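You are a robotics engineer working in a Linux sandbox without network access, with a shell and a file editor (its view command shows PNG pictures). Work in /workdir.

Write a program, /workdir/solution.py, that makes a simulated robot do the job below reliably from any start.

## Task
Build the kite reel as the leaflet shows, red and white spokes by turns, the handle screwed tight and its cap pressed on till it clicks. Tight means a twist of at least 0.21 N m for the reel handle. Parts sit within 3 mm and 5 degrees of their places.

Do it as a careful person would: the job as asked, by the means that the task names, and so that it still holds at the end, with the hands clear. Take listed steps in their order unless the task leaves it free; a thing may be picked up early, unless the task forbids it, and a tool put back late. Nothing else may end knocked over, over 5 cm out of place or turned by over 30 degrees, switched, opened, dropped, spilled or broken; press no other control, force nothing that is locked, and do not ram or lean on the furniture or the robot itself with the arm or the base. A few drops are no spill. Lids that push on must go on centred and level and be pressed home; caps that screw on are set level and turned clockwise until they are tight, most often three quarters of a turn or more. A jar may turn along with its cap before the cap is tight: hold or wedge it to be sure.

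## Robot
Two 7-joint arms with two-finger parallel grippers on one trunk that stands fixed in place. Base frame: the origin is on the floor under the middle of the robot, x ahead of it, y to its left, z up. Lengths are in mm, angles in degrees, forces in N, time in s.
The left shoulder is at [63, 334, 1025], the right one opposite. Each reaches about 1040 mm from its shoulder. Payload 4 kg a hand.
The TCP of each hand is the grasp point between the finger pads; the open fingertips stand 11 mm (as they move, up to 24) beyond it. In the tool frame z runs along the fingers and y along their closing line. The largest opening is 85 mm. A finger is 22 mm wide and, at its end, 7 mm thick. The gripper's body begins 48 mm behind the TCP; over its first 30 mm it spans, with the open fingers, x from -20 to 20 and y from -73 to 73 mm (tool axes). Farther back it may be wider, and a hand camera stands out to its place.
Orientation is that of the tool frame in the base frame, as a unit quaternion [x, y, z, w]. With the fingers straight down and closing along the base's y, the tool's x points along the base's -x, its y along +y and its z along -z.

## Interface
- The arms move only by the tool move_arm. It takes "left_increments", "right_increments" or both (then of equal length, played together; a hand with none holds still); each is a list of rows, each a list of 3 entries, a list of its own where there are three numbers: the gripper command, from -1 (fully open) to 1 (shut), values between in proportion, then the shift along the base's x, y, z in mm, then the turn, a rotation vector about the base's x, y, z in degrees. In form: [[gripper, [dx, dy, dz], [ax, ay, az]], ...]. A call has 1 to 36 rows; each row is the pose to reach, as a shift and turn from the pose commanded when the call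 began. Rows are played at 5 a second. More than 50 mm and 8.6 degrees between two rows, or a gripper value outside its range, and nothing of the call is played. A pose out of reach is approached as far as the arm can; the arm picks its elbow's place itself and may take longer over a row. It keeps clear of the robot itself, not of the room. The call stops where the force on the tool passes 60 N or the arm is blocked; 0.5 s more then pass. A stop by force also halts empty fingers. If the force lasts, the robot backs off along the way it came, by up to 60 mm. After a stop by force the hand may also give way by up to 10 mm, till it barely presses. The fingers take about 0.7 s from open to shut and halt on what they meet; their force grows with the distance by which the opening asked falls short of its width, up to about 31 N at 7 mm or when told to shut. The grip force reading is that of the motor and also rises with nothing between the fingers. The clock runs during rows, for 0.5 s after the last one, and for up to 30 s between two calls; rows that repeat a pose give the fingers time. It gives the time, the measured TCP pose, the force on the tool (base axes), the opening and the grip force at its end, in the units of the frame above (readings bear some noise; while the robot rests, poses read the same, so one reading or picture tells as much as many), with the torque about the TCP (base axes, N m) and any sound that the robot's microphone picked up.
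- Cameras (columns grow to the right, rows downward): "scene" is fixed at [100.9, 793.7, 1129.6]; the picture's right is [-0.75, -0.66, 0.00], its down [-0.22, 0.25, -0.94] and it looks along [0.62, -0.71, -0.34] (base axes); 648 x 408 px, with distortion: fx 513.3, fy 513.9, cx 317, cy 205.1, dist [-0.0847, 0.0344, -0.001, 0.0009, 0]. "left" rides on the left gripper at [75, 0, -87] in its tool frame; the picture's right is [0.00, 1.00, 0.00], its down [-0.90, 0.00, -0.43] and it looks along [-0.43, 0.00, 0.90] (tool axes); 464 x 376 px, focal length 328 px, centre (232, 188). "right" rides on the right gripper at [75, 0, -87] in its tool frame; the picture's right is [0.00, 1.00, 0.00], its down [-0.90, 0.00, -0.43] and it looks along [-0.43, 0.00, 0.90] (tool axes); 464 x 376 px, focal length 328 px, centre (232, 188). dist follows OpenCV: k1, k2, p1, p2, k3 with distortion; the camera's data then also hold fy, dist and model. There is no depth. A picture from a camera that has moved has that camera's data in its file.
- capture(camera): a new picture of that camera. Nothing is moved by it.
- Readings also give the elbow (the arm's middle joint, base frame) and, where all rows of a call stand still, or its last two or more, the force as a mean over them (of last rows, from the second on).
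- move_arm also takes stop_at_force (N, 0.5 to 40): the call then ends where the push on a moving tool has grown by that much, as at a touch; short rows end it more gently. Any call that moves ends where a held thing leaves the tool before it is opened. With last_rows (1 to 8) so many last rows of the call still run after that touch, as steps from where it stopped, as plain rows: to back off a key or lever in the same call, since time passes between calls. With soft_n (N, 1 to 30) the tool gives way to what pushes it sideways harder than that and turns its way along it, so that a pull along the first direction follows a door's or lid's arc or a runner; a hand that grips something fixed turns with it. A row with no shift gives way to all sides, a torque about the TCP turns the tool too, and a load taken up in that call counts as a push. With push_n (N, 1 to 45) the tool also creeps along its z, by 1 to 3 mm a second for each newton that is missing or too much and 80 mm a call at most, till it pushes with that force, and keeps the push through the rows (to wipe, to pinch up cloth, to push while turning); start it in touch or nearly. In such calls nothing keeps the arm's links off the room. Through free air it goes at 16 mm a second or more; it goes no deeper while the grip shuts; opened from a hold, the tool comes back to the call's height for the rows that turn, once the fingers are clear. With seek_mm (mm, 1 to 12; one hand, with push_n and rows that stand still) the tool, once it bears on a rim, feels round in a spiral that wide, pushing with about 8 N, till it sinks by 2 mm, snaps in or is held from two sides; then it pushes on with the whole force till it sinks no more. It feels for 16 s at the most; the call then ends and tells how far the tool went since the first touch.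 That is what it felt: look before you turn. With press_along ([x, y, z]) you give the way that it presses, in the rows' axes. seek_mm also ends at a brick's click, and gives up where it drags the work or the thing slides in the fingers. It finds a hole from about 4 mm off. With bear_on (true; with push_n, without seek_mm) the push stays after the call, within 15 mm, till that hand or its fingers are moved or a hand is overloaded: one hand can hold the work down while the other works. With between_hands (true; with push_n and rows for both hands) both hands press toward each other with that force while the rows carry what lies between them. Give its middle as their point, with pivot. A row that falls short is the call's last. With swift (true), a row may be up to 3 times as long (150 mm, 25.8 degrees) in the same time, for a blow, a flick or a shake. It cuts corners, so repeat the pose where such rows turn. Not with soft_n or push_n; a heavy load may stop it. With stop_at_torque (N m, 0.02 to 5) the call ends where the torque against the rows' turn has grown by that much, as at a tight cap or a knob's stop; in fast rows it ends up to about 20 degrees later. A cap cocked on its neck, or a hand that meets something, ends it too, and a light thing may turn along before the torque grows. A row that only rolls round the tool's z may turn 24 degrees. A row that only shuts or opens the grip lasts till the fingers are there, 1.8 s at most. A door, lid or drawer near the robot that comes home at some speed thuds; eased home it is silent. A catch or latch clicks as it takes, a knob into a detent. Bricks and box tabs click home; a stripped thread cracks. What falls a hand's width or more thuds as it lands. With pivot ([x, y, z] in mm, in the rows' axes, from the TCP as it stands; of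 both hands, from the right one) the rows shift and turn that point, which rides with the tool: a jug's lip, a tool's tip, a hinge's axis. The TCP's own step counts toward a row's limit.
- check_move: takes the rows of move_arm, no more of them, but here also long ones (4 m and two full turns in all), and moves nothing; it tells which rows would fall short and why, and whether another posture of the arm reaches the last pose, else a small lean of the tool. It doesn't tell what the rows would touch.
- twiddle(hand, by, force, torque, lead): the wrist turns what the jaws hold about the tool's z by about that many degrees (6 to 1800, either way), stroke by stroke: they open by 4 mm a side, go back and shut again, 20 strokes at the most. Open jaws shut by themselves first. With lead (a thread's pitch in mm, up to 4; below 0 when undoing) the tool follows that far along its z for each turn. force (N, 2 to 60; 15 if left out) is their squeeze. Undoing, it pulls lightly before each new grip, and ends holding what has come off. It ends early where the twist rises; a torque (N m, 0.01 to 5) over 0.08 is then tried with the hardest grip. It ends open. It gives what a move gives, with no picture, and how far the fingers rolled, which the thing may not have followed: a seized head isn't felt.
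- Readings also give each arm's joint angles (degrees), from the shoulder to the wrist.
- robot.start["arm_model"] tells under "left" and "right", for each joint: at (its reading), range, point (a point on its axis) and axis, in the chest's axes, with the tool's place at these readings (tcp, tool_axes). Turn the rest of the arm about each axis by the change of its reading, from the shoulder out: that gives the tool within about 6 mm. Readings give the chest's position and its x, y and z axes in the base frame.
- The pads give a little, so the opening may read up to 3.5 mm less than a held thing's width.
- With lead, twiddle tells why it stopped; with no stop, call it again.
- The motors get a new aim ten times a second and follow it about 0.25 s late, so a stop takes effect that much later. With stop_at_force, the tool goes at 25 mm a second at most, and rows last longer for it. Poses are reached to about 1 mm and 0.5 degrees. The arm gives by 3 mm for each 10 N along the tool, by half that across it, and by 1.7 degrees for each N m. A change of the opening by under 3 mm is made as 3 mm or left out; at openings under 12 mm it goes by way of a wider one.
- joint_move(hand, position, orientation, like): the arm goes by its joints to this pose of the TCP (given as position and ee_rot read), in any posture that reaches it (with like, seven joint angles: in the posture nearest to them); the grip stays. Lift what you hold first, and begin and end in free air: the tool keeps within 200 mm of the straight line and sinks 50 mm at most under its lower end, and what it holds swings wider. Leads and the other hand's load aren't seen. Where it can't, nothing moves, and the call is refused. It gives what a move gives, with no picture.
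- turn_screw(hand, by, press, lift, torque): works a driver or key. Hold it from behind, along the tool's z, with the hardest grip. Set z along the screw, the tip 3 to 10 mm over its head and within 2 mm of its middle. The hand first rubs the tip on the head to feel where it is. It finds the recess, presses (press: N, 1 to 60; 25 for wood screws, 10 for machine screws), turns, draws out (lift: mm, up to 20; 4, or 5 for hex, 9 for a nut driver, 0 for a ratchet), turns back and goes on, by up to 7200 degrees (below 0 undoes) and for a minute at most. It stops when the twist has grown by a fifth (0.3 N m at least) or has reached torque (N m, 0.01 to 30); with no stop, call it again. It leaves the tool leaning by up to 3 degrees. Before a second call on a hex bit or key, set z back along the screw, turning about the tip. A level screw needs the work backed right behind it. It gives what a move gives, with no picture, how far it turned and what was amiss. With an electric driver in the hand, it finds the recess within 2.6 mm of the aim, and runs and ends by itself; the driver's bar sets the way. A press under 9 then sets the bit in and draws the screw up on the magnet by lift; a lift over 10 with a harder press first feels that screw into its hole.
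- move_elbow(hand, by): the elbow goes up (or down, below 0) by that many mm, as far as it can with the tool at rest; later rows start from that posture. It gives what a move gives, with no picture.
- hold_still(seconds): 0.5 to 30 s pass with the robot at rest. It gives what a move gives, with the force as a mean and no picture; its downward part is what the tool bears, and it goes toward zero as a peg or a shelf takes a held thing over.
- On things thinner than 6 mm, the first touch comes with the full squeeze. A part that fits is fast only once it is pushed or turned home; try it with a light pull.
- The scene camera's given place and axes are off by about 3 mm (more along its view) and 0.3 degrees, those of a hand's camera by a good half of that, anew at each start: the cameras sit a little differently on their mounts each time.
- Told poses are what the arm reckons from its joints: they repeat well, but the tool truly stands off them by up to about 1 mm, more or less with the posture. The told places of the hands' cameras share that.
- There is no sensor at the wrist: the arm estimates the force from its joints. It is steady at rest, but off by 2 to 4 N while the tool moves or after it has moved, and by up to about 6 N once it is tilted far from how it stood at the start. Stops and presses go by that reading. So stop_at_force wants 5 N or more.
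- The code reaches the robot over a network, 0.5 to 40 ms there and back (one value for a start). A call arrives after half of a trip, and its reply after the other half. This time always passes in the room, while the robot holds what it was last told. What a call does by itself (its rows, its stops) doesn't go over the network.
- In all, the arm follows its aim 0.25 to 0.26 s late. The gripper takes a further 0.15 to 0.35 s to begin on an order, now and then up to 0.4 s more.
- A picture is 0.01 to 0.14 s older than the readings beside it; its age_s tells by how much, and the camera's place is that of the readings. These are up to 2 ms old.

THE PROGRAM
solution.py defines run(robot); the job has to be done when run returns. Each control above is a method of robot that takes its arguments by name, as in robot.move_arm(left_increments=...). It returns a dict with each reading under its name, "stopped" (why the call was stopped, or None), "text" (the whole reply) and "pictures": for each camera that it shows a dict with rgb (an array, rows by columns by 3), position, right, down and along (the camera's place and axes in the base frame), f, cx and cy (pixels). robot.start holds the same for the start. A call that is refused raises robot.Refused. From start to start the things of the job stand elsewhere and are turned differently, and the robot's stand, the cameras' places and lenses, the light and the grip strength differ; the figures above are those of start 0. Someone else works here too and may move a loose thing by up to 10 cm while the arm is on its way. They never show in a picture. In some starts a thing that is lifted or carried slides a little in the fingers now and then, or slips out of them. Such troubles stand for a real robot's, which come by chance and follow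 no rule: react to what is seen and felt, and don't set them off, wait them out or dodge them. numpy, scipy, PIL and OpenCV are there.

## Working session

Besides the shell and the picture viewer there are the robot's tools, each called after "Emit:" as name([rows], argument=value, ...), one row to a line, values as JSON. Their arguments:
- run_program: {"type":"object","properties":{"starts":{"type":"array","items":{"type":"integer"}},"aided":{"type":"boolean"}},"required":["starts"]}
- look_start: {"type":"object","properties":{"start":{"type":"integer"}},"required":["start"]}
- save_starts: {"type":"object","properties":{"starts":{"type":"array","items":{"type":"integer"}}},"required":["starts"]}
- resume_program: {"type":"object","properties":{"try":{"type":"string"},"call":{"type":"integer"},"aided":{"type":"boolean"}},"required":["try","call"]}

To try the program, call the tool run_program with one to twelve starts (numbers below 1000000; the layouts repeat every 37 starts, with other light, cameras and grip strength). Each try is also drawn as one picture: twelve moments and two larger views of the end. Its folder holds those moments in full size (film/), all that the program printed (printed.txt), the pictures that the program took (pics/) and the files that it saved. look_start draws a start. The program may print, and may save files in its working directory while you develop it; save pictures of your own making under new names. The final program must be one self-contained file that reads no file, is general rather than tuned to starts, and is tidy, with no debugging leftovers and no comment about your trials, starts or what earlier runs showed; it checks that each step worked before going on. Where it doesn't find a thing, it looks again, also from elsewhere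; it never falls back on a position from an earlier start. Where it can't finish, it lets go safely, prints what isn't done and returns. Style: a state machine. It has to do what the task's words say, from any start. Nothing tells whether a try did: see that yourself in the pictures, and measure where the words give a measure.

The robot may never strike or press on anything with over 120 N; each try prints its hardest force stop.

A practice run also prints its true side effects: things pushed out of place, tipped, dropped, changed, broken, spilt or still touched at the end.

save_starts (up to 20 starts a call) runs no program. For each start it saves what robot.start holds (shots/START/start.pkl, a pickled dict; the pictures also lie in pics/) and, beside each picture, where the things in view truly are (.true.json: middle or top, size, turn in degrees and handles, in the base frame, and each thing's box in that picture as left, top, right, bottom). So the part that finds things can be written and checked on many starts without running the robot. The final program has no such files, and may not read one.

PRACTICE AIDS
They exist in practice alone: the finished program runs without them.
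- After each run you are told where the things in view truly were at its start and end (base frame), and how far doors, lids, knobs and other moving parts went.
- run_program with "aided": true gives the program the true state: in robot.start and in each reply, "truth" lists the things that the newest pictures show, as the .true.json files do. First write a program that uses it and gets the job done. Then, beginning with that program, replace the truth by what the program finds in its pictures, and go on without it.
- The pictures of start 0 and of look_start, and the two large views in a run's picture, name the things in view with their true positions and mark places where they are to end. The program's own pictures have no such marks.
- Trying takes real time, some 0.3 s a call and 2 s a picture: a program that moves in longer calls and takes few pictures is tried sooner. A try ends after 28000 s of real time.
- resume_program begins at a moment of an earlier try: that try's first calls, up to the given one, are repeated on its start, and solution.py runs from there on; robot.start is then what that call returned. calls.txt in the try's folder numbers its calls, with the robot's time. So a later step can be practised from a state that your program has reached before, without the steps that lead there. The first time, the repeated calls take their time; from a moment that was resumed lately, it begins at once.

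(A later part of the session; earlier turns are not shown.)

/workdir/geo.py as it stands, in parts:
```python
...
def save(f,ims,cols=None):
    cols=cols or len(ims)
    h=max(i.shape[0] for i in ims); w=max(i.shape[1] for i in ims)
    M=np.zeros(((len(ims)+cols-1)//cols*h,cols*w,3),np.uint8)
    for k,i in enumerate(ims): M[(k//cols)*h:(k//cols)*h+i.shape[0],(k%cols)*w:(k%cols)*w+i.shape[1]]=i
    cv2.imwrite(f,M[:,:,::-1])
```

Emit:
run_program(starts=[279,280,281,282,283,284,285,286,287,288,289,290])

```text
start 279: the program ran to its end; ended at 684 s after 414 calls; force stops 0; side effects: none; picture: runs/048_start279/film.png
truly, at the start (base frame, mm): reel disc with axle middle [638.0, 130.0, 813.0], turned -176.0 degrees; reel hub middle [514.0, 150.0, 776.0], turned 147.0 degrees; drilled reel disc middle [748.0, -121.0, 757.0], turned -58.0 degrees; ball bearing middle [558.0, 350.0, 748.0], turned -89.0 degrees; brass collar middle [557.0, 425.0, 750.0], turned -89.0 degrees; red spoke middle [641.0, 487.0, 787.0], turned -89.0 degrees; white spoke middle [642.0, 439.0, 787.0], turned -89.0 degrees; red spoke middle [644.0, 295.0, 787.0], turned -89.0 degrees; white spoke middle [642.0, 391.0, 787.0], turned -89.0 degrees; red spoke middle [643.0, 343.0, 787.0], turned -89.0 degrees; white spoke middle [645.0, 247.0, 787.0], turned -89.0 degrees; reel handle middle [676.0, -314.0, 760.0], turned 81.0 degrees; handle cap middle [584.0, -143.0, 752.0], turned -11.0 degrees; reel parts board middle [682.0, 112.0, 745.0], turned -89.0 degrees
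truly, at the end (base frame, mm): reel disc with axle middle [652.0, 145.0, 813.0], turned 29.0 degrees; reel hub middle [652.0, 145.0, 791.0], turned -1.0 degrees; drilled reel disc middle [652.0, 144.0, 837.0], turned -151.0 degrees; ball bearing middle [652.0, 145.0, 851.0], turned 89.0 degrees; brass collar middle [652.0, 144.0, 862.0], turned 73.0 degrees; red spoke middle [653.0, 207.0, 791.0], turned 89.0 degrees; white spoke middle [599.0, 177.0, 791.0], turned 73.0 degrees; red spoke middle [598.0, 115.0, 791.0], turned 149.0 degrees; white spoke middle [706.0, 174.0, 791.0], turned 44.0 degrees; red spoke middle [705.0, 112.0, 791.0], turned 149.0 degrees; white spoke middle [651.0, 83.0, 791.0], turned 149.0 degrees; reel handle middle [652.0, 145.0, 917.0], turned -45.0 degrees; handle cap middle [652.0, 145.0, 966.0], turned 18.0 degrees
the hub stays 126.1 mm too high
the red spoke stays 5.9 mm too high
the kite reel is built

start 280: the program ran to its end; ended at 992 s after 580 calls; force stops 0; side effects: none; picture: runs/048_start280/film.png
truly, at the start (base frame, mm): reel disc with axle middle [643.0, 163.0, 813.0], turned -91.0 degrees; reel hub middle [732.0, 490.0, 776.0], turned 110.0 degrees; drilled reel disc middle [635.0, -42.0, 757.0], turned -74.0 degrees; ball bearing middle [565.0, 414.0, 748.0], turned -41.0 degrees; brass collar middle [554.0, 467.0, 750.0], turned 76.0 degrees; red spoke middle [662.0, 538.0, 787.0], turned -91.0 degrees; white spoke middle [661.0, 490.0, 787.0], turned -91.0 degrees; red spoke middle [660.0, 346.0, 787.0], turned -91.0 degrees; white spoke middle [661.0, 442.0, 787.0], turned -91.0 degrees; red spoke middle [660.0, 394.0, 787.0], turned -91.0 degrees; white spoke middle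 [659.0, 298.0, 787.0], turned -91.0 degrees; reel handle middle [598.0, -252.0, 760.0], turned -170.0 degrees; handle cap middle [543.0, -193.0, 752.0], turned -96.0 degrees
truly, at the end (base frame, mm): reel disc with axle middle [656.0, 175.0, 813.0], turned -102.0 degrees; reel hub middle [656.0, 175.0, 791.0], turned 63.0 degrees; drilled reel disc middle [656.0, 176.0, 837.0], turned -42.0 degrees; ball bearing middle [656.0, 176.0, 851.0], turned -36.0 degrees; brass collar middle [656.0, 176.0, 862.0], turned 16.0 degrees; red spoke middle [643.0, 115.0, 791.0], turned 167.0 degrees; white spoke middle [702.0, 134.0, 791.0], turned -132.0 degrees; red spoke middle [715.0, 194.0, 791.0], turned -12.0 degrees; white spoke middle [597.0, 157.0, 791.0], turned -71.0 degrees; red spoke middle [610.0, 217.0, 791.0], turned -162.0 degrees; white spoke middle [669.0, 236.0, 791.0], turned -147.0 degrees; reel handle middle [656.0, 175.0, 917.0], turned -99.0 degrees; handle cap middle [656.0, 175.0, 966.0], turned -60.0 degrees
truly, parts that move: meter cupboard door turns from 0 (shut) to 105 (open) degrees: 0 at the start, 0 to 0 on the way, 0 at the end
red spoke 1: the red spoke slipped out of the left hand
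red spoke 1: the red spoke was not where it had been seen
the red spoke stays 5.2 mm too high
white spoke 2: the white spoke slipped out of the left hand
the kite reel is built

start 281: the program ran to its end; ended at 742 s after 448 calls; force stops 0; side effects: none; picture: runs/048_start281/film.png
truly, at the start (base frame, mm): reel disc with axle middle [707.0, 136.0, 813.0], turned 87.0 degrees; reel hub middle [579.0, 65.0, 776.0], turned 50.0 degrees; drilled reel disc middle [624.0, -78.0, 757.0], turned -20.0 degrees; ball bearing middle [549.0, 350.0, 748.0], turned -136.0 degrees; brass collar middle [528.0, 397.0, 750.0], turned -100.0 degrees; red spoke middle [653.0, 495.0, 787.0], turned -90.0 degrees; white spoke middle [653.0, 447.0, 787.0], turned -90.0 degrees; red spoke middle [653.0, 303.0, 787.0], turned -90.0 degrees; white spoke middle [653.0, 399.0, 787.0], turned -90.0 degrees; red spoke middle [653.0, 351.0, 787.0], turned -90.0 degrees; white spoke middle [653.0, 255.0, 787.0], turned -90.0 degrees; reel handle middle [657.0, -249.0, 760.0], turned 86.0 degrees; handle cap middle [538.0, -269.0, 752.0], turned 87.0 degrees; reel parts board middle [688.0, 120.0, 745.0], turned -90.0 degrees
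truly, at the end (base frame, mm): reel disc with axle middle [663.0, 152.0, 813.0], turned 77.0 degrees; reel hub middle [662.0, 153.0, 791.0], turned 60.0 degrees; drilled reel disc middle [663.0, 153.0, 837.0], turned 17.0 degrees; ball bearing middle [663.0, 153.0, 851.0], turned -134.0 degrees; brass collar middle [663.0, 153.0, 862.0], turned -143.0 degrees; red spoke middle [650.0, 92.0, 791.0], turned 168.0 degrees; white spoke middle [709.0, 111.0, 791.0], turned -132.0 degrees; red spoke middle [722.0, 171.0, 791.0], turned -73.0 degrees; white spoke middle [604.0, 134.0, 791.0], turned -163.0 degrees; red spoke middle [617.0, 194.0, 791.0], turned -163.0 degrees; white spoke middle [676.0, 213.0, 791.0], turned -148.0 degrees; reel handle middle [663.0, 152.0, 917.0], turned -47.0 degrees; handle cap middle [663.0, 152.0, 966.0], turned 87.0 degrees
the kite reel is built

start 282: the program ran to its end; ended at 715 s after 411 calls; force stops 0; side effects: none; picture: runs/048_start282/film.png
truly, at the start (base frame, mm): reel disc with axle middle [651.0, 222.0, 813.0], turned -14.0 degrees; reel hub middle [611.0, 541.0, 776.0], turned 34.0 degrees; drilled reel disc middle [673.0, 3.0, 757.0], turned 90.0 degrees; ball bearing middle [532.0, 463.0, 748.0], turned -130.0 degrees; brass collar middle [568.0, 535.0, 750.0], turned -90.0 degrees; red spoke middle [653.0, 595.0, 787.0], turned -90.0 degrees; white spoke middle [653.0, 547.0, 787.0], turned -90.0 degrees; red spoke middle [653.0, 403.0, 787.0], turned -90.0 degrees; white spoke middle [653.0, 499.0, 787.0], turned -90.0 degrees; red spoke middle [653.0, 451.0, 787.0], turned -90.0 degrees; white spoke middle [653.0, 355.0, 787.0], turned -90.0 degrees; reel handle middle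 [632.0, -226.0, 750.0], turned -88.0 degrees; handle cap middle [553.0, -158.0, 752.0], turned -157.0 degrees
truly, at the end (base frame, mm): reel disc with axle middle [660.0, 225.0, 813.0], turned -174.0 degrees; drilled reel disc middle [660.0, 226.0, 837.0], turned -54.0 degrees; ball bearing middle [660.0, 225.0, 851.0], turned 38.0 degrees; brass collar middle [660.0, 225.0, 862.0], turned 81.0 degrees; red spoke middle [685.0, 282.0, 791.0], turned 66.0 degrees; white spoke middle [624.0, 275.0, 791.0], turned 66.0 degrees; red spoke middle [598.0, 219.0, 791.0], turned 52.0 degrees; white spoke middle [722.0, 232.0, 791.0], turned 51.0 degrees; red spoke middle [697.0, 175.0, 791.0], turned 36.0 degrees; white spoke middle [635.0, 169.0, 791.0], turned 111.0 degrees; reel handle middle [660.0, 225.0, 917.0], turned 57.0 degrees; handle cap middle [660.0, 225.0, 966.0], turned -120.0 degrees
the kite reel is built

start 283: the program ran to its end; ended at 742 s after 435 calls; force stops 0; side effects: none; picture: runs/048_start283/film.png
truly, at the start (base frame, mm): reel disc with axle middle [636.0, 63.0, 813.0], turned -90.0 degrees; reel hub middle [564.0, 204.0, 776.0], turned 119.0 degrees; drilled reel disc middle [631.0, -142.0, 757.0], turned -73.0 degrees; ball bearing middle [532.0, 311.0, 748.0], turned 44.0 degrees; brass collar middle [609.0, 351.0, 750.0], turned -72.0 degrees; red spoke middle [652.0, 438.0, 787.0], turned -90.0 degrees; white spoke middle [652.0, 390.0, 787.0], turned -90.0 degrees; red spoke middle [652.0, 246.0, 787.0], turned -90.0 degrees; white spoke middle [652.0, 342.0, 787.0], turned -90.0 degrees; red spoke middle [652.0, 294.0, 787.0], turned -90.0 degrees; white spoke middle [652.0, 198.0,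 787.0], turned -90.0 degrees; reel handle middle [736.0, -308.0, 760.0], turned -101.0 degrees; handle cap middle [538.0, -332.0, 752.0], turned -145.0 degrees; reel parts board middle [686.0, 63.0, 745.0], turned -90.0 degrees
truly, at the end (base frame, mm): reel disc with axle middle [640.0, 63.0, 813.0], turned -98.0 degrees; reel hub middle [639.0, 63.0, 791.0], turned 98.0 degrees; drilled reel disc middle [640.0, 63.0, 837.0], turned -97.0 degrees; ball bearing middle [640.0, 63.0, 851.0], turned 7.0 degrees; brass collar middle [640.0, 62.0, 862.0], turned -109.0 degrees; red spoke middle [583.0, 39.0, 791.0], turned -158.0 degrees; white spoke middle [632.0, 1.0, 791.0], turned -142.0 degrees; red spoke middle [690.0, 25.0, 791.0], turned -83.0 degrees; white spoke middle [591.0, 101.0, 791.0], turned -172.0 degrees; red spoke middle [648.0, 124.0, 791.0], turned -97.0 degrees; white spoke middle [697.0, 86.0, 791.0], turned -97.0 degrees; reel handle middle [640.0, 63.0, 917.0], turned 179.0 degrees; handle cap middle [640.0, 63.0, 966.0], turned -166.0 degrees
drilled disc: the drilled disc was not where it had been seen
the kite reel is built

start 284: the program ran to its end; ended at 801 s after 475 calls; force stops 0; side effects: none; picture: runs/048_start284/film.png
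truly, at the start (base frame, mm): reel disc with axle middle [698.0, 175.0, 813.0], turned 93.0 degrees; reel hub middle [747.0, 558.0, 776.0], turned 180.0 degrees; drilled reel disc middle [594.0, -47.0, 757.0], turned 10.0 degrees; ball bearing middle [546.0, 453.0, 748.0], turned -98.0 degrees; brass collar middle [595.0, 448.0, 750.0], turned 58.0 degrees; red spoke middle [656.0, 536.0, 787.0], turned -90.0 degrees; white spoke middle [655.0, 488.0, 787.0], turned -90.0 degrees; red spoke middle [655.0, 344.0, 787.0], turned -90.0 degrees; white spoke middle [655.0, 440.0, 787.0], turned -90.0 degrees; red spoke middle [655.0, 392.0, 787.0], turned -90.0 degrees; white spoke middle [654.0, 296.0, 787.0], turned -90.0 degrees; reel handle middle [728.0, -230.0, 760.0], turned 76.0 degrees; handle cap middle [612.0, -243.0, 752.0], turned 127.0 degrees
truly, at the end (base frame, mm): reel disc with axle middle [650.0, 174.0, 813.0], turned -63.0 degrees; reel hub middle [650.0, 174.0, 791.0], turned -78.0 degrees; drilled reel disc middle [649.0, 174.0, 837.0], turned -123.0 degrees; ball bearing middle [650.0, 174.0, 851.0], turned 77.0 degrees; brass collar middle [650.0, 174.0, 862.0], turned -125.0 degrees; red spoke middle [683.0, 226.0, 791.0], turned 57.0 degrees; white spoke middle [621.0, 229.0, 791.0], turned 56.0 degrees; red spoke middle [588.0, 177.0, 791.0], turned 58.0 degrees; white spoke middle [711.0, 171.0, 791.0], turned 57.0 degrees; red spoke middle [678.0, 119.0, 791.0], turned 27.0 degrees; white spoke middle [616.0, 122.0, 791.0], turned 88.0 degrees; reel handle middle [650.0, 174.0, 917.0], turned 177.0 degrees; handle cap middle [650.0, 174.0, 966.0], turned 154.0 degrees
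truly, parts that move: meter cupboard door turns from 0 (shut) to 105 (open) degrees: 0 at the start, 0 to 0 on the way, 0 at the end
hub: the hub slipped out of the left hand
the kite reel is built

start 285: the program ran to its end; ended at 723 s after 424 calls; force stops 0; side effects: none; picture: runs/048_start285/film.png
truly, at the start (base frame, mm): reel disc with axle middle [638.0, 70.0, 813.0], turned -90.0 degrees; reel hub middle [742.0, 379.0, 776.0], turned 25.0 degrees; drilled reel disc middle [591.0, -168.0, 757.0], turned -91.0 degrees; ball bearing middle [561.0, 298.0, 748.0], turned 100.0 degrees; brass collar middle [538.0, 357.0, 750.0], turned -56.0 degrees; red spoke middle [653.0, 445.0, 787.0], turned -90.0 degrees; white spoke middle [653.0, 397.0, 787.0], turned -90.0 degrees; red spoke middle [653.0, 253.0, 787.0], turned -90.0 degrees; white spoke middle [653.0, 349.0, 787.0], turned -90.0 degrees; red spoke middle [653.0, 301.0, 787.0], turned -90.0 degrees; white spoke middle [653.0, 205.0, 787.0], turned -90.0 degrees; reel handle middle [649.0, -304.0, 760.0], turned -123.0 degrees; handle cap middle [570.0, -357.0, 752.0], turned 168.0 degrees; reel parts board middle [688.0, 70.0, 745.0], turned -90.0 degrees
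truly, at the end (base frame, mm): reel disc with axle middle [640.0, 71.0, 813.0], turned 102.0 degrees; reel hub middle [640.0, 71.0, 791.0], turned -171.0 degrees; drilled reel disc middle [640.0, 71.0, 837.0], turned 103.0 degrees; ball bearing middle [640.0, 71.0, 851.0], turned -97.0 degrees; brass collar middle [640.0, 71.0, 862.0], turned 107.0 degrees; red spoke middle [685.0, 113.0, 791.0], turned 42.0 degrees; white spoke middle [626.0, 131.0, 791.0], turned 57.0 degrees; red spoke middle [580.0, 90.0, 791.0], turned 118.0 degrees; white spoke middle [699.0, 52.0, 791.0], turned 27.0 degrees; red spoke middle [653.0, 11.0, 791.0], turned 102.0 degrees; white spoke middle [594.0, 30.0, 791.0], turned 103.0 degrees; reel handle middle [640.0, 71.0, 917.0], turned 38.0 degrees; handle cap middle [640.0, 71.0, 966.0], turned 180.0 degrees
truly, parts that move: meter cupboard door turns from 0 (shut) to 105 (open) degrees: 0 at the start, 0 to 0 on the way, 0 at the end
the kite reel is built

start 286: the program ran to its end; ended at 737 s after 434 calls; force stops 0; side effects: none; picture: runs/048_start286/film.png
truly, at the start (base frame, mm): reel disc with axle middle [636.0, 114.0, 813.0], turned -89.0 degrees; reel hub middle [574.0, 238.0, 776.0], turned -144.0 degrees; drilled reel disc middle [634.0, -91.0, 757.0], turned -72.0 degrees; ball bearing middle [571.0, 349.0, 748.0], turned -159.0 degrees; brass collar middle [565.0, 405.0, 750.0], turned 173.0 degrees; red spoke middle [645.0, 489.0, 787.0], turned -89.0 degrees; white spoke middle [646.0, 441.0, 787.0], turned -89.0 degrees; red spoke middle [648.0, 297.0, 787.0], turned -89.0 degrees; white spoke middle [646.0, 393.0, 787.0], turned -89.0 degrees; red spoke middle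 [647.0, 345.0, 787.0], turned -89.0 degrees; white spoke middle [649.0, 249.0, 787.0], turned -89.0 degrees; reel handle middle [605.0, -309.0, 760.0], turned -145.0 degrees; handle cap middle [587.0, -249.0, 752.0], turned -92.0 degrees; reel parts board middle [686.0, 115.0, 745.0], turned -89.0 degrees
truly, at the end (base frame, mm): reel disc with axle middle [629.0, 110.0, 813.0], turned 118.0 degrees; reel hub middle [629.0, 111.0, 791.0], turned 59.0 degrees; drilled reel disc middle [630.0, 110.0, 837.0], turned 177.0 degrees; ball bearing middle [630.0, 110.0, 851.0], turned 42.0 degrees; brass collar middle [629.0, 110.0, 862.0], turned 12.0 degrees; red spoke middle [662.0, 163.0, 791.0], turned 57.0 degrees; white spoke middle [601.0, 165.0, 791.0], turned 58.0 degrees; red spoke middle [567.0, 113.0, 791.0], turned 133.0 degrees; white spoke middle [692.0, 108.0, 791.0], turned 58.0 degrees; red spoke middle [658.0, 55.0, 791.0], turned 118.0 degrees; white spoke middle [596.0, 58.0, 791.0], turned 118.0 degrees; reel handle middle [629.0, 110.0, 917.0], turned 124.0 degrees; handle cap middle [629.0, 110.0, 966.0], turned -65.0 degrees
ball bearing: the ball bearing slipped out of the left hand
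the kite reel is built

start 287: the program ran to its end; ended at 786 s after 459 calls; force stops 0; side effects: none; picture: runs/048_start287/film.png
truly, at the start (base frame, mm): reel disc with axle middle [673.0, 83.0, 813.0], turned 180.0 degrees; reel hub middle [541.0, 148.0, 776.0], turned -61.0 degrees; drilled reel disc middle [680.0, -136.0, 757.0], turned -63.0 degrees; ball bearing middle [599.0, 295.0, 748.0], turned -19.0 degrees; brass collar middle [580.0, 374.0, 750.0], turned -90.0 degrees; red spoke middle [665.0, 433.0, 787.0], turned -90.0 degrees; white spoke middle [665.0, 385.0, 787.0], turned -90.0 degrees; red spoke middle [664.0, 241.0, 787.0], turned -90.0 degrees; white spoke middle [665.0, 337.0, 787.0], turned -90.0 degrees; red spoke middle [665.0, 289.0, 787.0], turned -90.0 degrees; white spoke middle [664.0, 193.0, 787.0], turned -90.0 degrees; reel handle middle [715.0, -364.0, 760.0], turned 118.0 degrees; handle cap middle [559.0, -316.0, 752.0], turned 41.0 degrees; reel parts board middle [699.0, 58.0, 745.0], turned -90.0 degrees
truly, at the end (base frame, mm): reel disc with axle middle [631.0, 68.0, 813.0], turned 24.0 degrees; reel hub middle [632.0, 68.0, 791.0], turned 128.0 degrees; drilled reel disc middle [631.0, 68.0, 837.0], turned 144.0 degrees; ball bearing middle [631.0, 68.0, 851.0], turned 155.0 degrees; brass collar middle [631.0, 68.0, 862.0], turned 82.0 degrees; red spoke middle [638.0, 130.0, 791.0], turned 84.0 degrees; white spoke middle [582.0, 105.0, 791.0], turned 84.0 degrees; red spoke middle [575.0, 43.0, 791.0], turned 144.0 degrees; white spoke middle [688.0, 93.0, 791.0], turned 38.0 degrees; red spoke middle [681.0, 32.0, 791.0], turned 143.0 degrees; white spoke middle [625.0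, 7.0, 791.0], turned 143.0 degrees; reel handle middle [631.0, 68.0, 917.0], turned -134.0 degrees; handle cap middle [631.0, 68.0, 966.0], turned 99.0 degrees
the kite reel is built

start 288: the program ran to its end; ended at 1539 s after 750 calls; force stops 0; side effects: none; picture: runs/048_start288/film.png
truly, at the start (base frame, mm): reel disc with axle middle [638.0, 120.0, 813.0], turned -90.0 degrees; reel hub middle [722.0, 341.0, 776.0], turned 114.0 degrees; drilled reel disc middle [633.0, -85.0, 757.0], turned -73.0 degrees; ball bearing middle [609.0, 385.0, 748.0], turned -30.0 degrees; brass collar middle [551.0, 379.0, 750.0], turned 1.0 degrees; red spoke middle [653.0, 495.0, 787.0], turned -90.0 degrees; white spoke middle [653.0, 447.0, 787.0], turned -90.0 degrees; red spoke middle [653.0, 303.0, 787.0], turned -90.0 degrees; white spoke middle [653.0, 399.0, 787.0], turned -90.0 degrees; red spoke middle [653.0, 351.0, 787.0], turned -90.0 degrees; white spoke middle [653.0, 255.0, 787.0], turned -90.0 degrees; reel handle middle [650.0, -351.0, 751.0], turned -62.0 degrees; handle cap middle [527.0, -275.0, 752.0], turned 77.0 degrees
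truly, at the end (base frame, mm): reel disc with axle middle [647.0, 125.0, 813.0], turned 127.0 degrees; reel hub middle [647.0, 125.0, 791.0], turned -44.0 degrees; drilled reel disc middle [647.0, 125.0, 837.0], turned -173.0 degrees; ball bearing middle [647.0, 125.0, 851.0], turned 173.0 degrees; brass collar middle [646.0, 125.0, 862.0], turned -159.0 degrees; red spoke middle [671.0, 182.0, 791.0], turned 67.0 degrees; white spoke middle [610.0, 175.0, 791.0], turned -67.0 degrees; red spoke middle [585.0, 118.0, 791.0], turned 157.0 degrees; white spoke middle [708.0, 132.0, 791.0], turned 67.0 degrees; red spoke middle [684.0, 75.0, 791.0], turned 37.0 degrees; white spoke middle [622.0, 68.0, 791.0], turned 126.0 degrees; reel handle middle [647.0, 125.0, 917.0], turned -105.0 degrees; handle cap middle [647.0, 125.0, 966.0], turned 84.0 degrees
truly, parts that move: meter cupboard door turns from 0 (shut) to 105 (open) degrees: 0 at the start, 0 to 0 on the way, 0 at the end
white spoke 3: the white spoke slipped out of the left hand
ball bearing: the ball bearing slipped out of the left hand
ball bearing: the ball bearing was not where it had been seen
ball bearing: the ball bearing was not where it had been seen
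ball bearing: the ball bearing is not between the fingers
ball bearing: the ball bearing was not where it had been seen
ball bearing: the ball bearing was not where it had been seen
ball bearing: no way to bring the ball bearing to its place
the ball bearing stays 7.7 mm too high
the ball bearing stays 15.5 mm too high
the kite reel is built

start 289: the program ran to its end; ended at 797 s after 464 calls; force stops 0; side effects: none; picture: runs/048_start289/film.png
truly, at the start (base frame, mm): reel disc with axle middle [736.0, 129.0, 813.0], turned -3.0 degrees; reel hub middle [724.0, 433.0, 776.0], turned 21.0 degrees; drilled reel disc middle [712.0, -98.0, 757.0], turned -126.0 degrees; ball bearing middle [600.0, 340.0, 748.0], turned 178.0 degrees; brass collar middle [531.0, 410.0, 750.0], turned 179.0 degrees; red spoke middle [653.0, 495.0, 787.0], turned -90.0 degrees; white spoke middle [653.0, 447.0, 787.0], turned -90.0 degrees; red spoke middle [653.0, 303.0, 787.0], turned -90.0 degrees; white spoke middle [653.0, 399.0, 787.0], turned -90.0 degrees; red spoke middle [653.0, 351.0, 787.0], turned -90.0 degrees; white spoke middle [653.0, 255.0, 787.0], turned -90.0 degrees; reel handle middle [606.0, -294.0, 760.0], turned 50.0 degrees; handle cap middle [519.0, -247.0, 752.0], turned 18.0 degrees
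truly, at the end (base frame, mm): reel disc with axle middle [628.0, 126.0, 813.0], turned -162.0 degrees; reel hub middle [628.0, 127.0, 791.0], turned -175.0 degrees; drilled reel disc middle [628.0, 126.0, 837.0], turned 138.0 degrees; ball bearing middle [628.0, 126.0, 851.0], turned 3.0 degrees; brass collar middle [629.0, 126.0, 862.0], turned -13.0 degrees; red spoke middle [641.0, 187.0, 791.0], turned 78.0 degrees; white spoke middle [582.0, 167.0, 791.0], turned 78.0 degrees; red spoke middle [569.0, 106.0, 791.0], turned 138.0 degrees; white spoke middle [687.0, 145.0, 791.0], turned 48.0 degrees; red spoke middle [674.0, 85.0, 791.0], turned 48.0 degrees; white spoke middle [615.0, 65.0, 791.0], turned 123.0 degrees; reel handle middle [628.0, 126.0, 917.0], turned 83.0 degrees; handle cap middle [628.0, 126.0, 966.0], turned 33.0 degrees
truly, parts that move: meter cupboard door turns from 0 (shut) to 105 (open) degrees: 0 at the start, 0 to 0 on the way, 0 at the end
the drilled disc stays 9.9 mm too high
the kite reel is built

start 290: the program ran to its end; ended at 784 s after 457 calls; force stops 0; side effects: none; picture: runs/048_start290/film.png
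truly, at the start (base frame, mm): reel disc with axle middle [637.0, 121.0, 813.0], turned -92.0 degrees; reel hub middle [526.0, 320.0, 776.0], turned 15.0 degrees; drilled reel disc middle [571.0, -106.0, 757.0], turned -50.0 degrees; ball bearing middle [605.0, 363.0, 748.0], turned -34.0 degrees; brass collar middle [558.0, 430.0, 750.0], turned 132.0 degrees; red spoke middle [664.0, 496.0, 787.0], turned -92.0 degrees; white spoke middle [662.0, 448.0, 787.0], turned -92.0 degrees; red spoke middle [658.0, 304.0, 787.0], turned -92.0 degrees; white spoke middle [661.0, 400.0, 787.0], turned -92.0 degrees; red spoke middle [659.0, 352.0, 787.0], turned -92.0 degrees; white spoke middle [656.0, 256.0, 787.0], turned -92.0 degrees; reel handle middle [635.0, -274.0, 760.0], turned -168.0 degrees; handle cap middle [527.0, -288.0, 752.0], turned -134.0 degrees; reel parts board middle [687.0, 120.0, 745.0], turned -92.0 degrees
truly, at the end (base frame, mm): reel disc with axle middle [645.0, 125.0, 813.0], turned 117.0 degrees; reel hub middle [646.0, 125.0, 791.0], turned -153.0 degrees; drilled reel disc middle [645.0, 125.0, 837.0], turned 177.0 degrees; ball bearing middle [645.0, 125.0, 851.0], turned 161.0 degrees; brass collar middle [645.0, 125.0, 862.0], turned -51.0 degrees; red spoke middle [618.0, 181.0, 791.0], turned 27.0 degrees; red spoke middle [611.0, 73.0, 791.0], turned 146.0 degrees; white spoke middle [679.0, 177.0, 791.0], turned 57.0 degrees; red spoke middle [707.0, 122.0, 791.0], turned 56.0 degrees; white spoke middle [673.0, 70.0, 791.0], turned 72.0 degrees; reel handle middle [645.0, 125.0, 917.0], turned 44.0 degrees; handle cap middle [645.0, 125.0, 966.0], turned -104.0 degrees
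the kite reel is built
```

```bash
cd /workdir; cmp solution.py final_048.py && echo same; ls runs/048_start290 runs/048_start290/film; ls runs/048_start290/pics | tail -8; head -5 runs/048_start290/calls.txt; grep -n -i -E "torque|snap|click" runs/048_start290/calls.txt | cut -c1-260 | tail -12; cat t34.py
```

```text
same
runs/048_start290:
calls.txt
film
film.png
pics
printed.txt
solution.py

runs/048_start290/film:
00_0s.png
01_27s.png
02_82s.png
03_106s.png
04_136s.png
05_193s.png
06_242s.png
07_342s.png
08_427s.png
09_531s.png
10_733s.png
11_784s.png
477_left.json
477_left.png
481_left.json
481_left.png
490_left.json
490_left.png
504_left.json
504_left.png
1 9.5 s joint_move
2 15.9 s joint_move
3 18.3 s joint_move
4 19.3 s move_arm
5 20.2 s move_arm
import sys,glob,cv2,numpy as np,json
from geo import save
ims=[]
for s in sys.argv[2:]:
    d='runs/%s_start%s'%(sys.argv[1],s); f=sorted(glob.glob(d+'/film/*.png'))[-1]; im=cv2.imread(f)[:,:,::-1]
    hsv=cv2.cvtColor(np.ascontiguousarray(im),cv2.COLOR_RGB2HSV); m=((hsv[...,0]>100)&(hsv[...,0]<125)&(hsv[...,1]>110)&(hsv[...,2]>50)).astype(np.uint8)
    m=cv2.dilate(m,np.ones((15,15),np.uint8)); n,l,st,c=cv2.connectedComponentsWithStats(m)
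    k=min(range(1,n),key=lambda k:np.hypot(c[k][0]-im.shape[1]*.5,c[k][1]-im.shape[0]*.55)+1e3*(st[k][4]<900)); x,y=c[k].astype(int)
    cr=cv2.resize(np.ascontiguousarray(im[max(y-105,0):max(y-105,0)+160,max(x-55,0):max(x-55,0)+110]),(275,400),interpolation=cv2.INTER_CUBIC)
    cv2.putText(cr,s,(5,25),0,0.8,(255,255,0),2); ims.append(cr)
save('v/a.png',ims,6)
```

View /workdir/runs/048_start290/film.png

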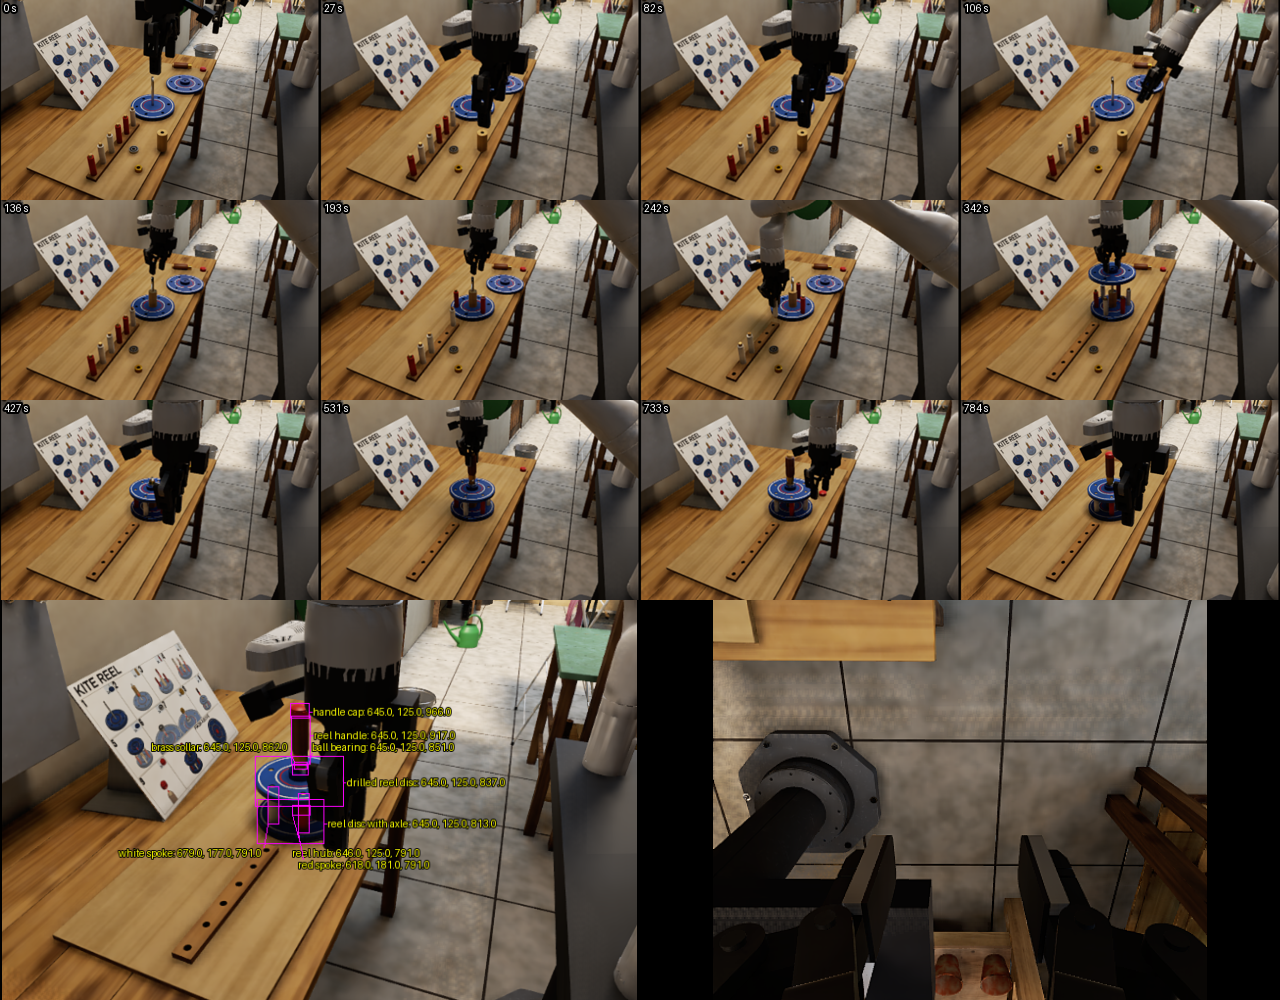

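```bash
cd /workdir; python3 - <<'E'
import glob,cv2,numpy as np
from geo import save
ims=[]
for s,idx in (('290',(7,9,10)),('282',(5,7,10))):
    fs=sorted(glob.glob(f'runs/048_start{s}/film/*.png'))
    for i in idx:
        im=cv2.imread(fs[i])[:,:,::-1]
        hsv=cv2.cvtColor(np.ascontiguousarray(im),cv2.COLOR_RGB2HSV); m=((hsv[...,0]>100)&(hsv[...,0]<125)&(hsv[...,1]>110)&(hsv[...,2]>50)).astype(np.uint8)
        m=cv2.dilate(m,np.ones((15,15),np.uint8)); n,l,st,c=cv2.connectedComponentsWithStats(m)
        k=min(range(1,n),key=lambda k:np.hypot(c[k][0]-im.shape[1]*.47,c[k][1]-im.shape[0]*.55)+1e3*(st[k][4]<900)); x,y=c[k].astype(int)
        cr=im[max(y-70,0):max(y-70,0)+140,max(x-70,0):max(x-70,0)+140]
        cr=(255*(cr/255.)**0.65).astype(np.uint8)
        cr=cv2.resize(np.ascontiguousarray(cr),(420,420),interpolation=cv2.INTER_CUBIC)
        cv2.putText(cr,s+' '+fs[i].split('_')[-1][:-4],(5,25),0,0.8,(255,255,0),2); ims.append(cr)
save('v/a.png',ims,3)
E
for s in 279 280 281 282 283 284 285 286 287 288 289 290; do cmp -s solution.py runs/048_start$s/solution.py && echo -n "$s ok; "; done; tail -30 runs/048_start290/calls.txt | head -8
```

```text
279 ok; 280 ok; 281 ok; 282 ok; 283 ok; 284 ok; 285 ok; 286 ok; 287 ok; 288 ok; 289 ok; 290 ok; 428 740.3 s move_arm
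429 740.4 s capture
430 742.0 s move_arm
431 745.0 s move_arm
432 747.3 s move_arm
433 747.3 s capture
434 748.8 s move_arm
435 749.7 s move_arm
```

View /workdir/v/a.png

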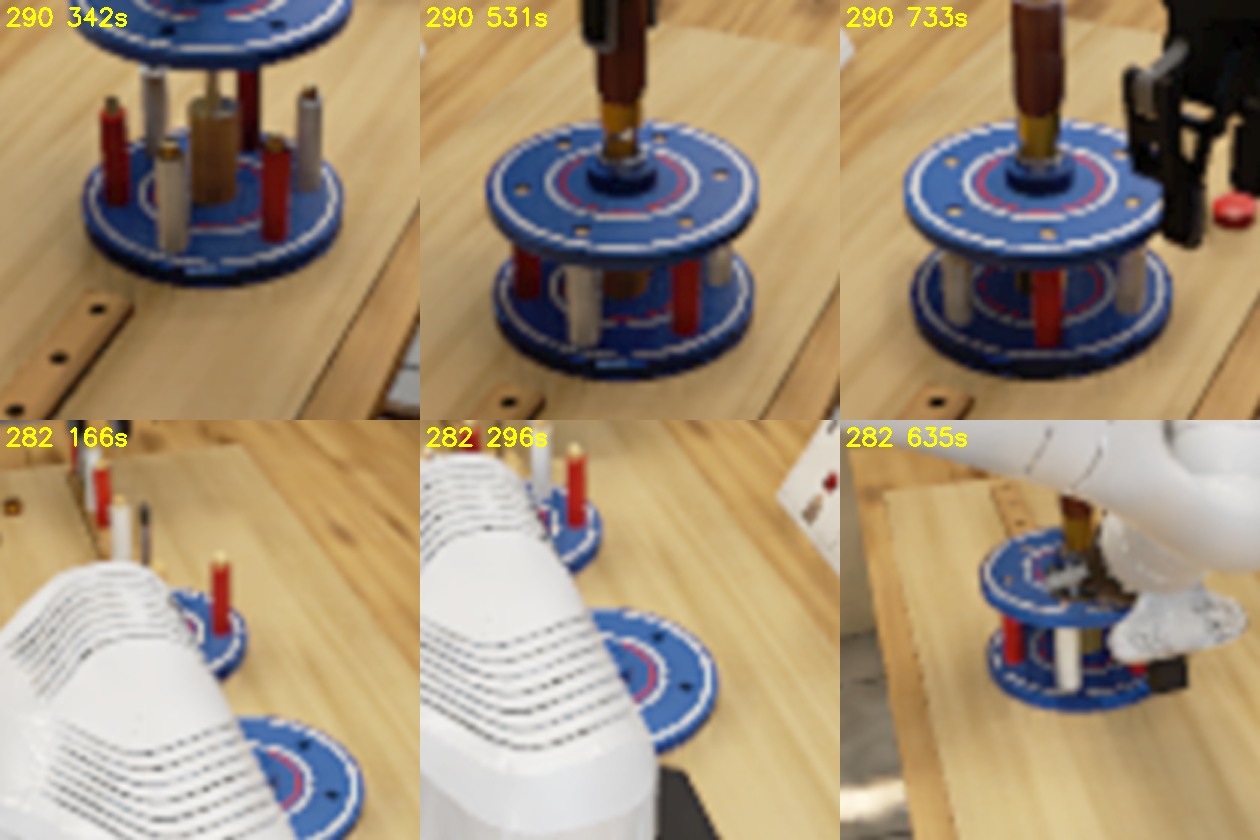

